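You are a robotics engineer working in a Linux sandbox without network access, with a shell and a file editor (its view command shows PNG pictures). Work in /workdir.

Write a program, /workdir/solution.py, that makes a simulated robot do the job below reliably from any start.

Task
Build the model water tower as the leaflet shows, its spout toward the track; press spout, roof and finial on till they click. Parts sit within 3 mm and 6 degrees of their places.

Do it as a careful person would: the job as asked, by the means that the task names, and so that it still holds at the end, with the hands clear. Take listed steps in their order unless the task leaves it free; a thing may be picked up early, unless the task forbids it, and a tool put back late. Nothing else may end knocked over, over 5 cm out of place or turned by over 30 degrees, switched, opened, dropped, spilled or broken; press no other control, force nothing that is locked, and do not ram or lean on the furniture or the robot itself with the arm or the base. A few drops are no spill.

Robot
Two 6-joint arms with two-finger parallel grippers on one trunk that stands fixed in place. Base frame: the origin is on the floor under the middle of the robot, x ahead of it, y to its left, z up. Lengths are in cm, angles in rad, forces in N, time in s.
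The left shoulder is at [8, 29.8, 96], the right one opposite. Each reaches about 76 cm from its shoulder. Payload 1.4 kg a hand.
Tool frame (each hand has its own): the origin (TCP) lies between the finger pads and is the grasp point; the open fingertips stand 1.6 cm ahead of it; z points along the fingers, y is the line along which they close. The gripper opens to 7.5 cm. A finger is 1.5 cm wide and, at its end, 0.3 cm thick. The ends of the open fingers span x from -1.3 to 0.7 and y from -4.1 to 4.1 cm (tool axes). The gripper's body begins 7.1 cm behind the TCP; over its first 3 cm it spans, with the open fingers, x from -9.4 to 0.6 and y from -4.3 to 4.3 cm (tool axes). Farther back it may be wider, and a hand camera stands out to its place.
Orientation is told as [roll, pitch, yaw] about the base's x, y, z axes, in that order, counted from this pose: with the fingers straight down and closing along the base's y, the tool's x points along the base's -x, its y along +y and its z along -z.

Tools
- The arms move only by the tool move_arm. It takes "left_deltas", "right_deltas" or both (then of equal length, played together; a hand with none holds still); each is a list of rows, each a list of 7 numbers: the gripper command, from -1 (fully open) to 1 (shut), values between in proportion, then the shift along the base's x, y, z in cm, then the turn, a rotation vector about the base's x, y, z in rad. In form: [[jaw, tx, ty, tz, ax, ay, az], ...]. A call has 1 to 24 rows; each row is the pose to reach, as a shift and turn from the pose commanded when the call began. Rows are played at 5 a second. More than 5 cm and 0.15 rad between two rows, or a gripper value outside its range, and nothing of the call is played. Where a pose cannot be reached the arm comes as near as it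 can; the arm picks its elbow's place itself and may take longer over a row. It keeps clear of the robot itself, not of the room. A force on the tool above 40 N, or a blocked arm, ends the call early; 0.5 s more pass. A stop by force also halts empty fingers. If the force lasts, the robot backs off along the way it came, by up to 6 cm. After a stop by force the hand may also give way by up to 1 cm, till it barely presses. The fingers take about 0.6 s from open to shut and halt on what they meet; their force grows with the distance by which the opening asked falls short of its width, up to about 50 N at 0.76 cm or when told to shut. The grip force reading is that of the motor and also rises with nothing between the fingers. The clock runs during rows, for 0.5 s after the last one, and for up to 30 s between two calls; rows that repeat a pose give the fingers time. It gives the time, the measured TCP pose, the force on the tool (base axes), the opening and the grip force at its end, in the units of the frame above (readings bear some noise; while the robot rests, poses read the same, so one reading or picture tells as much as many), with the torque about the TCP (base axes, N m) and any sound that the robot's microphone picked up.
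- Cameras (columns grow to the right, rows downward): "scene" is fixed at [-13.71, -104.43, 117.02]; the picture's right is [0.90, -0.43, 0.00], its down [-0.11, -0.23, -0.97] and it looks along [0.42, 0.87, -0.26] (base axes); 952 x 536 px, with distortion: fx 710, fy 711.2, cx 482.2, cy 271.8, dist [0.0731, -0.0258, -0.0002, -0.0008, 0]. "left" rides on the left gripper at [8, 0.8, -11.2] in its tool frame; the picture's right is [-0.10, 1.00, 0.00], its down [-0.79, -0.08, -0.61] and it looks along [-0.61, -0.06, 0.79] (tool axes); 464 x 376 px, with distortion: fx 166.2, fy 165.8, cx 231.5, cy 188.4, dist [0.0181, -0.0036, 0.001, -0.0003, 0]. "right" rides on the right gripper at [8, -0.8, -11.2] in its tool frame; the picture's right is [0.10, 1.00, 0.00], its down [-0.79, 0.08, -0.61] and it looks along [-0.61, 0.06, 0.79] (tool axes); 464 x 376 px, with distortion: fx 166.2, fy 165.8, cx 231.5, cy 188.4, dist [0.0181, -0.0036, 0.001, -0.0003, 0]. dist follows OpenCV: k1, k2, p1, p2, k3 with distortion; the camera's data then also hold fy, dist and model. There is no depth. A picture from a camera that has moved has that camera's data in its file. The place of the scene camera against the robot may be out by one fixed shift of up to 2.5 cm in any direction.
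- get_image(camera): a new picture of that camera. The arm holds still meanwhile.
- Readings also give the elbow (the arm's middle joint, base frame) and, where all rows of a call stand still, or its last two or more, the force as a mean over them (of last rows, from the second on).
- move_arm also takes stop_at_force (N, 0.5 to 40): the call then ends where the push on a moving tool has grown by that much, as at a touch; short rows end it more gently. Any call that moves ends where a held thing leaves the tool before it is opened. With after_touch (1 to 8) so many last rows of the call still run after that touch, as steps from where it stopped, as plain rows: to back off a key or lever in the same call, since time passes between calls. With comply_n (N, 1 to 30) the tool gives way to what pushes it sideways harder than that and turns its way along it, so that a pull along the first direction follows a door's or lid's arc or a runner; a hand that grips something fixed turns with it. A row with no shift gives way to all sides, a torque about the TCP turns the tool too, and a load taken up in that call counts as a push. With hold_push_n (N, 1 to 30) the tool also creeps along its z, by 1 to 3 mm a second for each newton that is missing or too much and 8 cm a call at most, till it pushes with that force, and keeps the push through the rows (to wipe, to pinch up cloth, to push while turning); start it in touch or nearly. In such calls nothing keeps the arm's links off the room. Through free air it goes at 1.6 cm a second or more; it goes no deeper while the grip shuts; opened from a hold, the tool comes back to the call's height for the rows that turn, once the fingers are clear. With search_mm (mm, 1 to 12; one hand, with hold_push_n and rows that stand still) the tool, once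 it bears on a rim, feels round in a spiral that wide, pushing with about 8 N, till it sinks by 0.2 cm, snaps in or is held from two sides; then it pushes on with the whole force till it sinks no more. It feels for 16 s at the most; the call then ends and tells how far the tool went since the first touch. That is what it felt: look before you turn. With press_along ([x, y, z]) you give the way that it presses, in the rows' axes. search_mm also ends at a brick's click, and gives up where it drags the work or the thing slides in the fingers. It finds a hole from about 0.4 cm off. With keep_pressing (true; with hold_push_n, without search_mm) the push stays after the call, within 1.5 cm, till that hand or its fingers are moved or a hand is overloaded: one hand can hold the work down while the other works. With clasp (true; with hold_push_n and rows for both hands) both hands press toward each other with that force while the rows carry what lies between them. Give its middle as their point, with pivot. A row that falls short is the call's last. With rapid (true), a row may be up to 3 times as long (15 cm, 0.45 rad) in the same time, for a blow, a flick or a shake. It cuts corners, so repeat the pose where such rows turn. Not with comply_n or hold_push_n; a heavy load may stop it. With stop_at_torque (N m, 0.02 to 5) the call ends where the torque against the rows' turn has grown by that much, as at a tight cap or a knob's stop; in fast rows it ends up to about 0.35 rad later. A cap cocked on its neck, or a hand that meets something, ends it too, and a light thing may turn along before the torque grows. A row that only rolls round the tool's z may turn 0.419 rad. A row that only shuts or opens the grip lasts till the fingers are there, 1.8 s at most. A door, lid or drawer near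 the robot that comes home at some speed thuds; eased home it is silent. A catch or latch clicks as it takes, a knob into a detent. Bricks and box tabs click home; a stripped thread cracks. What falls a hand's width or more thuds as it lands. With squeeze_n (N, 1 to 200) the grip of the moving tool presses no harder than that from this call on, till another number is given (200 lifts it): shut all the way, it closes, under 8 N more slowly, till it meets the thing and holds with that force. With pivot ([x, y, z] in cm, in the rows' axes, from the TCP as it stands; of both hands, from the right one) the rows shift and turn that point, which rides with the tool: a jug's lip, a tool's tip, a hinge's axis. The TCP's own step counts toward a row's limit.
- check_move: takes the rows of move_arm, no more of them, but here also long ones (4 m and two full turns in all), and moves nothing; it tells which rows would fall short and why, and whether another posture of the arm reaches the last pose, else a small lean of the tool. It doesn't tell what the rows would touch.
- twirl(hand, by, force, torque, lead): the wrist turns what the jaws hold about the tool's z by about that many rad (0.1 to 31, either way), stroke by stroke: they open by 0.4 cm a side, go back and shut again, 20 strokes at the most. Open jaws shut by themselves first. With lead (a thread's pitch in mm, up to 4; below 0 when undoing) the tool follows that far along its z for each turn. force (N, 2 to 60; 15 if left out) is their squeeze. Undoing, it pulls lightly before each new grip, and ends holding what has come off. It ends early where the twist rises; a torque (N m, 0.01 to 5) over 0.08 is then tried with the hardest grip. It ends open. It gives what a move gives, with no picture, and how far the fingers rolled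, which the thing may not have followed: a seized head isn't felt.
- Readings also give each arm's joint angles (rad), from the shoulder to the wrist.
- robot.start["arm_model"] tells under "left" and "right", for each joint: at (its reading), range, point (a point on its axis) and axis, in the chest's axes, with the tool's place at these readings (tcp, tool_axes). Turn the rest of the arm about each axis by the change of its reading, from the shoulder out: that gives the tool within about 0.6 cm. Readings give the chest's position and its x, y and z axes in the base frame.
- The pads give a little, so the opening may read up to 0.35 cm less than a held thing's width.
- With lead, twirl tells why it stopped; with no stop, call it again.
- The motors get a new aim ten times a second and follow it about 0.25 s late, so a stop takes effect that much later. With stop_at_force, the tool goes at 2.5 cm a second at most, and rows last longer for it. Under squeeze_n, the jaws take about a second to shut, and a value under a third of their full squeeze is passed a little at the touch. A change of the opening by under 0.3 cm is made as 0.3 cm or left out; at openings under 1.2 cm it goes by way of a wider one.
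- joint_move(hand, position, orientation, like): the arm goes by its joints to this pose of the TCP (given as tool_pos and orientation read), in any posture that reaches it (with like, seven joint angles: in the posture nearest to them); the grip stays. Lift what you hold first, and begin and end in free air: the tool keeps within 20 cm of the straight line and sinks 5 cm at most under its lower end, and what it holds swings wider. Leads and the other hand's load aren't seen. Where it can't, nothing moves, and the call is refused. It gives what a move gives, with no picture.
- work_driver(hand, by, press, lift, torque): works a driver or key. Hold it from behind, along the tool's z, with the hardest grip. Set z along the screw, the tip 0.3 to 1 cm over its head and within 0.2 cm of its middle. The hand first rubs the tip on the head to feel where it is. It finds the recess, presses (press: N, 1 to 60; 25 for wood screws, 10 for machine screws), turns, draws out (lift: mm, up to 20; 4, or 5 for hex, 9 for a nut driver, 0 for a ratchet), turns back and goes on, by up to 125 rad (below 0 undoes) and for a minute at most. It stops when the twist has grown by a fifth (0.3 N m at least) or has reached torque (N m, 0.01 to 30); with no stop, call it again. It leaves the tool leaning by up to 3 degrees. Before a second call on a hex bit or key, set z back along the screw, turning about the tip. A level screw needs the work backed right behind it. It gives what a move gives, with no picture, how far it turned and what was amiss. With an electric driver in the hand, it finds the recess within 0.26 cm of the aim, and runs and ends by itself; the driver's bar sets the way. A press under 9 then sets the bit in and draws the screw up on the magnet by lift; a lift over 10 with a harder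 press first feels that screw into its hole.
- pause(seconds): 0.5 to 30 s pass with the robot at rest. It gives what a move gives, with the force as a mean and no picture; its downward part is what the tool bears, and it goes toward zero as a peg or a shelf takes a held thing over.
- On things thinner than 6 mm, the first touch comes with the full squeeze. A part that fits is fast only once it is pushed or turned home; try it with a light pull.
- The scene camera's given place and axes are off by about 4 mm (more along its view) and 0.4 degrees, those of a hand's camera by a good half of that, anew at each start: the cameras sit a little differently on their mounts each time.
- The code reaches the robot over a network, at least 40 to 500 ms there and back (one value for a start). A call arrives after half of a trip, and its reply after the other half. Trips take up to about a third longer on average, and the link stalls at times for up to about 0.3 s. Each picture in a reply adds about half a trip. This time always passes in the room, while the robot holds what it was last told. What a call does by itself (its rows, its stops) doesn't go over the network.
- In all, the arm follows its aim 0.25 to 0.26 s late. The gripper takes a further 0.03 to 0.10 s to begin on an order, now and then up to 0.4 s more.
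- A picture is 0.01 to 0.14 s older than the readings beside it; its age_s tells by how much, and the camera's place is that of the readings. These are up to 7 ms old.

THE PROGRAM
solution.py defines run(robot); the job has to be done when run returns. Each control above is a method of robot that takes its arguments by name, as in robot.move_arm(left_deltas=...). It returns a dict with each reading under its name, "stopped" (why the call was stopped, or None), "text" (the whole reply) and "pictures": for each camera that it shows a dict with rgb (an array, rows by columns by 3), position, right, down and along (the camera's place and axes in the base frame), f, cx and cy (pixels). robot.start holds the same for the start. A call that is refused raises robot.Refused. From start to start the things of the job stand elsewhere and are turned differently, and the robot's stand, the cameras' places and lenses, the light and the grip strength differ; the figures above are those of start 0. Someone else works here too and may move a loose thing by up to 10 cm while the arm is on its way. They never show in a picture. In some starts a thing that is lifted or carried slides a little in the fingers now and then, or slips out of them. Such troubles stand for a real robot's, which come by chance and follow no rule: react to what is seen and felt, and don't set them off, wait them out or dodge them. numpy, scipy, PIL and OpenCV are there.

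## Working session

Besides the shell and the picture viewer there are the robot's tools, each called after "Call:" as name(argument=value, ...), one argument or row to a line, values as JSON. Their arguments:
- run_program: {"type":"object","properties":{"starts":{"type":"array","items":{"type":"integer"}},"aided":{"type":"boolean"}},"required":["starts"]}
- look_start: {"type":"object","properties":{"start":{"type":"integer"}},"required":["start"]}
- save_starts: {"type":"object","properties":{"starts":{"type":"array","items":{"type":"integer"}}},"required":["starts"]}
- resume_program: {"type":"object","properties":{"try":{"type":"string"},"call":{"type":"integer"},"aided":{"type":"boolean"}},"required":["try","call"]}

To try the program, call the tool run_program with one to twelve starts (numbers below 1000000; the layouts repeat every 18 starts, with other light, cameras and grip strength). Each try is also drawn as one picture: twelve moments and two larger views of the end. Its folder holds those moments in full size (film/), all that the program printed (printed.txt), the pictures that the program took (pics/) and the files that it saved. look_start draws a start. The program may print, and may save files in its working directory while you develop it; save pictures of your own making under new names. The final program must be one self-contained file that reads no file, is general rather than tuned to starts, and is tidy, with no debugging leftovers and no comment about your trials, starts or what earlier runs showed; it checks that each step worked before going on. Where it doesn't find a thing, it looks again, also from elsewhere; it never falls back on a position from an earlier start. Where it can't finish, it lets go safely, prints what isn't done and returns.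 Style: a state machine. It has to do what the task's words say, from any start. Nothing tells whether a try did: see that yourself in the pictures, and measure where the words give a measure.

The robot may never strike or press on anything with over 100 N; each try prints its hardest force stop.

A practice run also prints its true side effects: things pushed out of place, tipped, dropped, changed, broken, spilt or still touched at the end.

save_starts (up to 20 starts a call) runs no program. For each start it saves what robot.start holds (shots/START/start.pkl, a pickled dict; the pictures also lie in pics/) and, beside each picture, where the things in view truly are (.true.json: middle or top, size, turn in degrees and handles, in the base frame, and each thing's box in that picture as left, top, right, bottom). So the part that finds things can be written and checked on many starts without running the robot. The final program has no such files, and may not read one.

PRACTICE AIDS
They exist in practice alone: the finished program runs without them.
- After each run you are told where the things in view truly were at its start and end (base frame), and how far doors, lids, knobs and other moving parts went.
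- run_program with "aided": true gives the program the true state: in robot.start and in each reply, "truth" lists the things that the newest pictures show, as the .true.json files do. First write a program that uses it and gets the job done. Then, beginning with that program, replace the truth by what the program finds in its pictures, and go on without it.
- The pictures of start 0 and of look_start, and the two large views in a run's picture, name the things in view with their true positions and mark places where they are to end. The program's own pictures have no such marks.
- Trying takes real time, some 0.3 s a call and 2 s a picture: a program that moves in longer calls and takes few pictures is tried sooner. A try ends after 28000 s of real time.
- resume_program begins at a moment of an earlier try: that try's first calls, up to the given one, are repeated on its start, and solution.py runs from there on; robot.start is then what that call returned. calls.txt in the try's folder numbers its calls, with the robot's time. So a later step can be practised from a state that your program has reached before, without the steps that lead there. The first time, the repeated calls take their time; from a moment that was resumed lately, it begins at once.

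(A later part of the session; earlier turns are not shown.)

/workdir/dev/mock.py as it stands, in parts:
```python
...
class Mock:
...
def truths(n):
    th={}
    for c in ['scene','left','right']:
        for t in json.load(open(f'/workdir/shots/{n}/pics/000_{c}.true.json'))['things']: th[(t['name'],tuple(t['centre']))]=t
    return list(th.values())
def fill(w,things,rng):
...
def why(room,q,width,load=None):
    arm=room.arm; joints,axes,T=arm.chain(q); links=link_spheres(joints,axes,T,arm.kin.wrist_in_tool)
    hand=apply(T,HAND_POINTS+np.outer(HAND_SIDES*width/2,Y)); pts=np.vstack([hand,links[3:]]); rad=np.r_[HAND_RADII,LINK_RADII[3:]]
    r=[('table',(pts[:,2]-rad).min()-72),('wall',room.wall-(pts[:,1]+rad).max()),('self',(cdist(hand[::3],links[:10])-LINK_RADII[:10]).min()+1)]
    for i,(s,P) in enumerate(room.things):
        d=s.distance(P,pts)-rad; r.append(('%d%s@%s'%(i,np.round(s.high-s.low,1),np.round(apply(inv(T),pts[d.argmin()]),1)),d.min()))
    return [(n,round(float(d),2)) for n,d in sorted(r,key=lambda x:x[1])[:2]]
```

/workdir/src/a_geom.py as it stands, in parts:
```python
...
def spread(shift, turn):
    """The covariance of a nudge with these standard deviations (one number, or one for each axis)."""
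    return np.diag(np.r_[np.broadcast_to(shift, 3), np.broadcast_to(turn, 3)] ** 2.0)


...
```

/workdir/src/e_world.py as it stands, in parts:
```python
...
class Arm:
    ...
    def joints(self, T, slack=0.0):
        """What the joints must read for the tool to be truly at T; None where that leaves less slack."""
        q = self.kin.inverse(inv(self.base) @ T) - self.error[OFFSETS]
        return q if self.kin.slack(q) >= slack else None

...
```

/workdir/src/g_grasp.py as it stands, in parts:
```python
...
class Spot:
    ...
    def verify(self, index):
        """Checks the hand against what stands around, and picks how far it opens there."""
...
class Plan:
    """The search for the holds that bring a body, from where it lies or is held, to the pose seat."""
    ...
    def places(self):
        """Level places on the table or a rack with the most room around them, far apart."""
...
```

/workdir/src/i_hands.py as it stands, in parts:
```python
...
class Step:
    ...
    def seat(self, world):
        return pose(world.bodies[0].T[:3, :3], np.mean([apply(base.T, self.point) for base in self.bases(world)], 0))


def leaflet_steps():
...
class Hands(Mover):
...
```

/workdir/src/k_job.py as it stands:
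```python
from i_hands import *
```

```bash
cd /workdir/dev; cat > t15.py <<'E'
from mock import *
from k_job import *
n=int(sys.argv[1]); k=int(sys.argv[2])
w=Hands(Mock(n)); fill(w,truths(n),np.random.default_rng(n))
for i,st in enumerate(leaflet_steps()):
    b=next(b for b in w.bodies if b.part is st.part and b.base is None); S=st.seat(w)
    if i==k: break
    if b.T is not None: w.put(b,S,spread(.1,.01)); b.base=w.bodies[0]
p=Plan(w,b,S,S[:3,:3]@st.entry); print(p.places())
ds=lambda i: '%.1f/%d/%.1f'%(p.widths[i],np.degrees(np.arctan2(p.grips[i][2,0],-p.grips[i][2,2])),p.costs[i])
for sp in (p.source,p.target):
    print('cheap',np.isfinite(sp.cost).sum((1,2))); ch=list(map(tuple,np.argwhere(np.isfinite(sp.cost))))
    for i in ch: sp.verify(i)
    print('exact',np.isfinite(sp.cost).sum((1,2)))
    for a in (0,1): print(a,*[ds(i) for i in np.flatnonzero(np.isfinite(sp.cost[a]).any(1))][:60])
    for i in ch[::len(ch)//14+1]: print('   ',np.array(i),ds(i[1]),why(p.rooms[i[0]],w.arms[i[0]].joints(sp.tools[i[1:]]),p.widths[i[1]]+1))
E
python t15.py 0 8; python t15.py 1 3;  python t15.py 1 4
```

```text
[array([38. ,  3.5, 72. ]), array([38. , 14.5, 72. ]), array([29., -3., 72.]), array([28. ,  8.5, 72. ])]
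cheap [ 49 170]
exact [ 39 168]
0 1.7/-90/0.0 1.7/-90/0.6 1.7/-84/0.0 1.7/-84/0.6 1.7/-78/0.0 1.7/-78/0.6 1.7/-72/0.0 1.7/-72/0.6 1.7/-66/0.0 1.7/-66/0.6 1.7/-78/0.3 1.7/-78/0.9 1.7/-72/0.3 1.7/-72/0.9 1.7/-66/0.3 1.7/-66/0.9 1.7/-66/0.6 1.7/-66/1.2 0.3/-90/0.9 0.3/-90/1.5 0.3/-84/0.9 0.3/-84/1.5 0.3/-78/0.9 0.3/-78/1.5 0.3/-72/0.9 0.3/-72/1.5 0.3/-66/0.9 0.3/-66/1.5 0.3/-90/0.9 0.3/-90/1.5 0.3/-84/0.9 0.3/-84/1.5 0.3/-78/0.9 0.3/-78/1.5 0.3/-72/0.9 0.3/-72/1.5 0.3/-66/0.9 0.3/-66/1.5 0.3/-59/1.5
1 1.7/-78/0.0 1.7/-78/0.6 1.7/-72/0.0 1.7/-72/0.6 1.7/-66/0.0 1.7/-66/0.6 1.7/-59/0.0 1.7/-59/0.6 1.7/-54/0.0 1.7/-54/0.6 1.7/-48/0.0 1.7/-48/0.6 1.7/-42/0.0 1.7/-42/0.6 1.7/-36/0.0 1.7/-36/0.6 1.7/-29/0.0 1.7/-29/0.6 1.7/-24/0.0 1.7/-24/0.6 1.7/-18/0.0 1.7/-18/0.6 1.7/-12/0.0 1.7/-12/0.6 1.7/-6/0.0 1.7/-6/0.6 1.7/-78/0.3 1.7/-78/0.9 1.7/-72/0.3 1.7/-72/0.9 1.7/-66/0.3 1.7/-66/0.9 1.7/-59/0.3 1.7/-59/0.9 1.7/-54/0.3 1.7/-54/0.9 1.7/-48/0.3 1.7/-48/0.9 1.7/-42/0.3 1.7/-42/0.9 1.7/-36/0.3 1.7/-36/0.9 1.7/-29/0.3 1.7/-29/0.9 1.7/-24/0.3 1.7/-24/0.9 1.7/-18/0.3 1.7/-18/0.9 1.7/-12/0.3 1.7/-12/0.9 1.7/-6/0.3 1.7/-6/0.9 1.7/-66/0.6 1.7/-66/1.2 1.7/-59/0.6 1.7/-59/1.2 1.7/-54/0.6 1.7/-54/1.2 1.7/-48/0.6 1.7/-48/1.2
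    [ 0 24  1] 1.7/-96/0.0 [('2[19.  22.   1.6]@[  9.9   1.6 -12.9]', 0.14), ('table', 0.74)]
    [  0 129   1] 1.7/-72/0.3 [('2[19.  22.   1.6]@[  9.9   1.6 -10.6]', 2.65), ('table', 3.25)]
    [  0 318   0] 0.3/-72/0.9 [('2[19.  22.   1.6]@[  9.9  -1.6 -10.6]', 4.65), ('table', 6.25)]
    [  0 420   1] 0.3/-59/1.5 [('2[19.  22.   1.6]@[  9.9  -1.6 -10.6]', 7.97), ('table', 9.52)]
    [ 1 45  1] 1.7/-36/0.6 [('2[19.  22.   1.6]@[0.6 1.4 1.5]', 10.33), ('self', 10.79)]
    [  1 132   1] 1.7/-66/0.9 [('2[19.  22.   1.6]@[  9.9   1.6 -10.6]', 3.8), ('table', 4.95)]
    [  1 148   1] 1.7/-18/0.9 [('2[19.  22.   1.6]@[0.6 1.4 1.5]', 7.66), ('self', 9.07)]
    [  1 239   1] 1.7/-42/1.2 [('2[19.  22.   1.6]@[0.6 1.4 1.5]', 4.5), ('table', 6.1)]
    [  1 333   1] 0.3/-29/1.5 [('self', 9.0), ('2[19.  22.   1.6]@[ 0.6 -0.7  1.5]', 10.57)]
    [  1 343   1] 0.3/0/1.5 [('self', 6.49), ('4[42.  17.2 26.5]@[ -6.3  -5.3 -16.6]', 8.19)]
    [  1 359   0] 0.3/48/1.5 [('self', 8.31), ('table', 9.39)]
    [  1 426   0] 0.3/-42/1.5 [('self', 8.86), ('2[19.  22.   1.6]@[ 0.6 -0.7  1.5]', 10.51)]
    [  1 439   0] 0.3/0/0.9 [('self', 6.74), ('4[42.  17.2 26.5]@[ -6.1  -5.3 -16.6]', 8.53)]
    [  1 453   1] 0.3/42/0.9 [('self', 8.65), ('2[19.  22.   1.6]@[-7.6  2.5 -3.9]', 10.0)]
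cheap [64 19]
exact [0 0]
0
1
    [ 0 26  1] 1.7/-90/0.0 [('10[5.6 5.6 5. ]@[ 0.7  0.5 -4.7]', -1.46), ('11[5.9 5.9 3.5]@[-1.6 -0.3 -4.7]', -1.04)]
    [ 0 32  1] 1.7/-72/0.0 [('11[5.9 5.9 3.5]@[ 0.2 -1.6 -4.5]', -0.83), ('10[5.6 5.6 5. ]@[ 0.6  1.4 -1.4]', -0.76)]
    [ 0 38  1] 1.7/-54/0.0 [('11[5.9 5.9 3.5]@[ 0.6 -1.5 -2.9]', -0.88), ('10[5.6 5.6 5. ]@[ 0.6  1.4 -1.1]', -0.44)]
    [ 0 44  1] 1.7/-36/0.0 [('12[1.3 1.3 2.4]@[ 0.7  0.5 -4.7]', -0.54), ('11[5.9 5.9 3.5]@[ 0.6 -1.4 -1.4]', -0.52)]
    [  0 127   1] 1.7/-78/0.3 [('10[5.6 5.6 5. ]@[ 0.6  1.5 -2.9]', -1.46), ('11[5.9 5.9 3.5]@[-4.  -0.3 -4.7]', -1.04)]
    [  0 133   1] 1.7/-59/0.3 [('10[5.6 5.6 5. ]@[ 0.7  0.5 -4.7]', -1.82), ('11[5.9 5.9 3.5]@[-1.6 -0.3 -4.7]', -0.77)]
    [  0 139   1] 1.7/-42/0.3 [('10[5.6 5.6 5. ]@[ 0.6  1.5 -2.9]', -1.2), ('11[5.9 5.9 3.5]@[ 0.7 -1.5 -5.9]', -1.07)]
    [  0 230   1] 1.7/-66/0.6 [('10[5.6 5.6 5. ]@[-1.6 -0.3 -4.7]', -2.32), ('11[5.9 5.9 3.5]@[-6.3 -0.3 -4.7]', -0.73)]
    [  0 236   1] 1.7/-48/0.6 [('10[5.6 5.6 5. ]@[-1.6 -0.3 -4.7]', -2.21), ('11[5.9 5.9 3.5]@[-1.8 -1.1 -8.2]', -1.1)]
    [  0 319   0] 0.3/-72/1.5 [('11[5.9 5.9 3.5]@[-0.5 -1.3 -0.5]', -0.43), ('10[5.6 5.6 5. ]@[-0.  -1.2 -0.1]', -0.26)]
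    [  0 461   0] 0.3/66/0.9 [('11[5.9 5.9 3.5]@[ 0.4  1.5 -1.4]', -0.59), ('10[5.6 5.6 5. ]@[-0.1  1.3 -0.5]', -0.38)]
    [ 1 26  1] 1.7/-90/0.0 [('10[5.6 5.6 5. ]@[ 0.7  0.5 -4.7]', -1.45), ('11[5.9 5.9 3.5]@[-1.6 -0.3 -4.7]', -1.05)]
    [ 1 33  1] 1.7/-72/0.6 [('10[5.6 5.6 5. ]@[ 0.6  1.4 -1.1]', -0.84), ('11[5.9 5.9 3.5]@[ 0.2  1.6 -4.5]', -0.73)]
    [  1 128   1] 1.7/-78/0.9 [('10[5.6 5.6 5. ]@[ 0.6  1.5 -2.9]', -1.42), ('11[5.9 5.9 3.5]@[-3.9  1.5 -3.1]', -0.73)]
[array([31. ,  0.2, 72. ]), array([36. , 21.7, 72. ]), array([31. , 11.2, 72. ]), array([ 30.5, -10.8,  72. ])]
cheap [34  0]
exact [0 0]
0
1
    [  0 163   0] 5.8/-54/0.6 [('table', -0.4), ('3[19.  22.   1.6]@[ 0.6 -3.4  1.5]', 0.97)]
    [  0 169   0] 5.8/-36/0.6 [('table', -0.33), ('3[19.  22.   1.6]@[ 0.6 -3.4  1.5]', 1.04)]
    [  0 175   0] 5.8/-18/0.6 [('table', -0.2), ('3[19.  22.   1.6]@[ 0.6 -3.4  1.5]', 1.17)]
    [  0 181   0] 5.8/0/0.6 [('table', -0.07), ('3[19.  22.   1.6]@[-1.4 -3.4  0.5]', 1.22)]
    [  0 396   0] 5.8/-42/0.9 [('table', -0.42), ('3[19.  22.   1.6]@[-0.4 -3.4  1.5]', 0.67)]
    [  0 402   0] 5.8/-24/0.9 [('table', -0.3), ('3[19.  22.   1.6]@[-0.6 -3.4  1.5]', 0.52)]
    [  0 408   0] 5.8/-6/0.9 [('table', -0.14), ('3[19.  22.   1.6]@[-0.7 -3.4  1.3]', 0.47)]
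    [  0 414   0] 5.8/12/0.9 [('table', -0.22), ('3[19.  22.   1.6]@[-1.  -3.4  1. ]', 0.51)]
    [  0 636   0] 5.8/-42/1.2 [('table', -0.31), ('3[19.  22.   1.6]@[-0.4 -3.4  1.5]', 1.67)]
    [  0 642   0] 5.8/-24/1.2 [('table', -0.2), ('3[19.  22.   1.6]@[-0.4 -3.4  1.5]', 1.53)]
    [  0 648   0] 5.8/-6/1.2 [('table', -0.04), ('3[19.  22.   1.6]@[-0.6 -3.4  1.5]', 1.41)]
    [  0 654   0] 5.8/12/1.2 [('table', -0.12), ('3[19.  22.   1.6]@[-0.7 -3.4  1.3]', 1.37)]
cheap [80 79]
exact [80 79]
0 5.8/-78/0.0 5.8/-78/0.6 5.8/-72/0.0 5.8/-72/0.6 5.8/-66/0.0 5.8/-66/0.6 5.8/-59/0.0 5.8/-59/0.6 5.8/-54/0.0 5.8/-54/0.6 5.8/-48/0.0 5.8/-48/0.6 5.8/-42/0.0 5.8/-42/0.6 5.8/-36/0.0 5.8/-36/0.6 5.8/-29/0.0 5.8/-29/0.6 5.8/-24/0.0 5.8/-24/0.6 5.8/-18/0.0 5.8/-18/0.6 5.8/-12/0.0 5.8/-12/0.6 5.8/-6/0.0 5.8/-6/0.6 5.8/0/0.0 5.8/0/0.6 5.8/-72/0.3 5.8/-72/0.9 5.8/-66/0.3 5.8/-66/0.9 5.8/-59/0.3 5.8/-59/0.9 5.8/-54/0.3 5.8/-54/0.9 5.8/-48/0.3 5.8/-48/0.9 5.8/-42/0.3 5.8/-42/0.9 5.8/-36/0.3 5.8/-36/0.9 5.8/-29/0.3 5.8/-29/0.9 5.8/-24/0.3 5.8/-24/0.9 5.8/-18/0.3 5.8/-18/0.9 5.8/-12/0.3 5.8/-12/0.9 5.8/-6/0.3 5.8/-6/0.9 5.8/0/0.3 5.8/0/0.9 5.8/-78/0.6 5.8/-78/1.2 5.8/-72/0.6 5.8/-72/1.2 5.8/-66/0.6 5.8/-66/1.2
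1 5.8/-78/0.0 5.8/-78/0.6 5.8/-72/0.0 5.8/-72/0.6 5.8/-66/0.0 5.8/-66/0.6 5.8/-59/0.0 5.8/-59/0.6 5.8/-54/0.0 5.8/-54/0.6 5.8/-48/0.0 5.8/-48/0.6 5.8/-42/0.0 5.8/-42/0.6 5.8/-36/0.0 5.8/-36/0.6 5.8/-29/0.0 5.8/-29/0.6 5.8/-24/0.0 5.8/-24/0.6 5.8/29/0.6 5.8/36/0.0 5.8/36/0.6 5.8/42/0.6 5.8/-78/0.3 5.8/-78/0.9 5.8/-72/0.3 5.8/-72/0.9 5.8/-66/0.3 5.8/-66/0.9 5.8/-59/0.3 5.8/-59/0.9 5.8/-54/0.3 5.8/-54/0.9 5.8/-48/0.3 5.8/-48/0.9 5.8/-42/0.3 5.8/-42/0.9 5.8/-36/0.3 5.8/-36/0.9 5.8/-29/0.3 5.8/-29/0.9 5.8/-24/0.3 5.8/-24/0.9 5.8/-18/0.3 5.8/-18/0.9 5.8/18/0.3 5.8/18/0.9 5.8/24/0.3 5.8/24/0.9 5.8/29/0.3 5.8/29/0.9 5.8/36/0.3 5.8/36/0.9 5.8/42/0.3 5.8/42/0.9 5.8/48/0.3 5.8/48/0.9 5.8/54/0.9 5.8/-78/0.6
    [ 0 34  0] 5.8/-78/0.0 [('table', 0.66), ('6[5.2 0.8 7.6]@[-0.4 -3.4  1.5]', 0.76)]
    [ 0 46  0] 5.8/-42/0.0 [('6[5.2 0.8 7.6]@[-0.6 -3.4  1.5]', 0.75), ('7[5.2 0.8 7.6]@[ 0.6 -3.4 -1.1]', 1.28)]
    [ 0 58  0] 5.8/-6/0.0 [('6[5.2 0.8 7.6]@[-1.1 -3.4  0.8]', 0.75), ('7[5.2 0.8 7.6]@[ 0.5 -3.4  0.3]', 1.85)]
    [  0 284   0] 5.8/-48/0.3 [('7[5.2 0.8 7.6]@[ 0.5 -3.4 -0.1]', 0.74), ('6[5.2 0.8 7.6]@[-0.6 -3.4  1.5]', 1.69)]
    [  0 296   0] 5.8/-12/0.3 [('7[5.2 0.8 7.6]@[ 0.5 -3.4  0.3]', 0.78), ('6[5.2 0.8 7.6]@[-1.5 -3.4  0.4]', 1.41)]
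    [  0 509   0] 5.8/-59/0.6 [('6[5.2 0.8 7.6]@[-0.3 -3.4  0.8]', 0.75), ('7[5.2 0.8 7.6]@[ 0.6 -3.6 -2.8]', 1.33)]
    [  0 521   0] 5.8/-24/0.6 [('6[5.2 0.8 7.6]@[-0.3 -3.4  0.8]', 0.75), ('5[2.  2.  6.9]@[ 0.5 -3.4  0.9]', 2.43)]
    [ 1 38  0] 5.8/-66/0.0 [('6[5.2 0.8 7.6]@[-0.6 -3.4  1.5]', 0.75), ('7[5.2 0.8 7.6]@[ 0.6 -3.5 -1.4]', 0.79)]
    [ 1 50  0] 5.8/-29/0.0 [('6[5.2 0.8 7.6]@[-1.  -3.4  1. ]', 0.74), ('7[5.2 0.8 7.6]@[ 0.5 -3.4 -0.8]', 1.6)]
    [  1 278   0] 5.8/-66/0.3 [('7[5.2 0.8 7.6]@[ 0.5 -3.4 -0.8]', 0.74), ('6[5.2 0.8 7.6]@[-0.6 -3.4  1.5]', 1.68)]
    [  1 290   0] 5.8/-29/0.3 [('7[5.2 0.8 7.6]@[ 0.5 -3.4  0.3]', 0.76), ('6[5.2 0.8 7.6]@[-1.1 -3.4  0.8]', 1.66)]
    [  1 421   0] 5.8/36/0.3 [('7[5.2 0.8 7.6]@[-1.3  3.4 -0.1]', 0.74), ('6[5.2 0.8 7.6]@[0.6 3.4 1.5]', 1.7)]
    [  1 508   0] 5.8/-66/1.2 [('6[5.2 0.8 7.6]@[ 0.1 -3.4  0.9]', 0.74), ('7[5.2 0.8 7.6]@[ 0.6 -3.6 -2.8]', 1.14)]
    [  1 520   0] 5.8/-29/1.2 [('6[5.2 0.8 7.6]@[ 0.1 -3.4  1.3]', 0.74), ('5[2.  2.  6.9]@[ 0.6 -3.4  1.5]', 2.42)]
[array([30.5,  0.2, 72. ]), array([38. , 22.2, 72. ]), array([ 32.5, -10.8,  72. ]), array([ 39.5, -21.3,  72.6])]
cheap [6 0]
exact [0 0]
0
1
    [  0 298   0] 1.1/42/0.9 [('3[19.  22.   1.6]@[ 0.5 -1.1  1.3]', -0.32), ('9[5.6 5.6 5. ]@[-1.3 -3.7 -4. ]', -0.17)]
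    [  0 299   0] 1.1/48/0.9 [('9[5.6 5.6 5. ]@[-1.3 -3.7 -4. ]', -0.4), ('3[19.  22.   1.6]@[ 0.5 -1.1  1.3]', -0.29)]
    [  0 300   0] 1.1/54/0.9 [('9[5.6 5.6 5. ]@[-0.5 -4.2 -4.5]', -0.27), ('3[19.  22.   1.6]@[ 0.5 -1.1  1.3]', -0.25)]
    [  0 301   0] 1.1/59/0.9 [('9[5.6 5.6 5. ]@[ 0.2 -4.2 -4.5]', -0.34), ('3[19.  22.   1.6]@[ 0.6 -1.1  1.5]', -0.27)]
    [  0 302   0] 1.1/66/0.9 [('3[19.  22.   1.6]@[ 0.6 -1.1  1.5]', -0.31), ('9[5.6 5.6 5. ]@[ 0.6 -4.3 -4.6]', -0.1)]
    [  0 303   0] 1.1/72/0.9 [('3[19.  22.   1.6]@[ 0.6 -1.1  1.5]', -0.34), ('9[5.6 5.6 5. ]@[ 0.6 -3.  -3.3]', -0.19)]
cheap [46 30]
exact [46 29]
0 1.1/-78/0.0 1.1/-78/0.6 1.1/-72/0.0 1.1/-72/0.6 1.1/-66/0.0 1.1/-66/0.6 1.1/-59/0.0 1.1/-59/0.6 1.1/-54/0.0 1.1/-54/0.6 1.1/-48/0.0 1.1/-48/0.6 1.1/-42/0.0 1.1/-42/0.6 1.1/-36/0.0 1.1/-36/0.6 1.1/-29/0.0 1.1/-29/0.6 1.1/-24/0.0 1.1/-24/0.6 1.1/-18/0.0 1.1/-18/0.6 1.1/-12/0.0 1.1/-12/0.6 1.1/0/0.9 1.1/6/0.9 1.1/12/0.9 1.1/18/0.9 1.1/24/0.9 1.1/29/0.9 1.1/36/0.9 1.1/42/0.9 1.1/48/0.9 1.1/54/0.9 1.1/59/0.9 1.1/66/0.9 1.1/-66/0.9 1.1/-59/0.9 1.1/-54/0.9 1.1/-48/0.9 1.1/-42/0.9 1.1/-36/0.9 1.1/-29/0.9 1.1/-24/0.9 1.1/-18/0.9 1.1/-12/0.9
1 1.1/-90/0.0 1.1/-84/0.0 1.1/-84/0.6 1.1/-78/0.0 1.1/-78/0.6 1.1/-72/0.0 1.1/-72/0.6 1.1/-66/0.0 1.1/-66/0.6 1.1/-59/0.0 1.1/-59/0.6 1.1/-54/0.0 1.1/-54/0.6 1.1/-48/0.0 1.1/-48/0.6 1.1/-42/0.0 1.1/-42/0.6 1.1/-36/0.0 1.1/-36/0.6 1.1/-84/0.9 1.1/-78/0.9 1.1/-72/0.9 1.1/-66/0.9 1.1/-59/0.9 1.1/-54/0.9 1.1/-48/0.9 1.1/-42/0.9 1.1/-36/0.9 1.1/-29/0.9
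    [ 0 34  0] 1.1/-78/0.0 [('8[5.8 7.7 1.6]@[ 0.5 -1.1  0.9]', 0.8), ('6[5.2 0.8 7.6]@[ 0.6 -1.7 -0.5]', 2.0)]
    [ 0 40  0] 1.1/-59/0.0 [('8[5.8 7.7 1.6]@[ 0.5 -1.1  0.9]', 0.8), ('6[5.2 0.8 7.6]@[ 0.6 -1.5  0.4]', 2.15)]
    [ 0 46  0] 1.1/-42/0.0 [('8[5.8 7.7 1.6]@[ 0.5 -1.1  0.9]', 0.8), ('6[5.2 0.8 7.6]@[ 0.6 -1.1  1.5]', 2.01)]
    [ 0 52  0] 1.1/-24/0.0 [('8[5.8 7.7 1.6]@[ 0.5 -1.1  1.3]', 0.8), ('6[5.2 0.8 7.6]@[ 0.6 -1.1  1.5]', 1.78)]
    [  0 258   0] 1.1/0/0.9 [('8[5.8 7.7 1.6]@[0.6 1.1 1.5]', 1.32), ('6[5.2 0.8 7.6]@[0.6 1.1 1.5]', 2.37)]
    [  0 264   0] 1.1/36/0.9 [('8[5.8 7.7 1.6]@[-0.6  1.1  1.5]', 1.05), ('6[5.2 0.8 7.6]@[-0.6  1.1  1.5]', 2.1)]
    [  0 280   0] 1.1/-66/0.9 [('8[5.8 7.7 1.6]@[ 0.6 -1.1  1.5]', 0.94), ('6[5.2 0.8 7.6]@[ 0.6 -1.1  1.5]', 1.99)]
    [  0 286   0] 1.1/-29/0.9 [('8[5.8 7.7 1.6]@[ 0.6 -1.1  1.5]', 1.05), ('6[5.2 0.8 7.6]@[ 0.6 -1.1  1.5]', 2.11)]
    [ 1 33  0] 1.1/-84/0.6 [('8[5.8 7.7 1.6]@[ 0.6 -1.1  1.5]', 0.8), ('6[5.2 0.8 7.6]@[ 0.6 -1.6 -0. ]', 1.9)]
    [ 1 39  0] 1.1/-66/0.6 [('8[5.8 7.7 1.6]@[ 0.6 -1.1  1.5]', 0.8), ('6[5.2 0.8 7.6]@[ 0.6 -1.5  0.4]', 2.19)]
    [ 1 45  0] 1.1/-48/0.6 [('8[5.8 7.7 1.6]@[ 0.6 -1.1  1.5]', 0.8), ('6[5.2 0.8 7.6]@[ 0.6 -1.1  1.5]', 2.12)]
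    [  1 244   0] 1.1/-84/0.9 [('2[19.  22.   1.6]@[  9.9  -1.6 -12.9]', 0.87), ('8[5.8 7.7 1.6]@[0.6 1.1 1.5]', 0.99)]
    [  1 250   0] 1.1/-48/0.9 [('8[5.8 7.7 1.6]@[0.6 1.1 1.5]', 0.96), ('6[5.2 0.8 7.6]@[0.6 1.1 1.5]', 2.02)]
```

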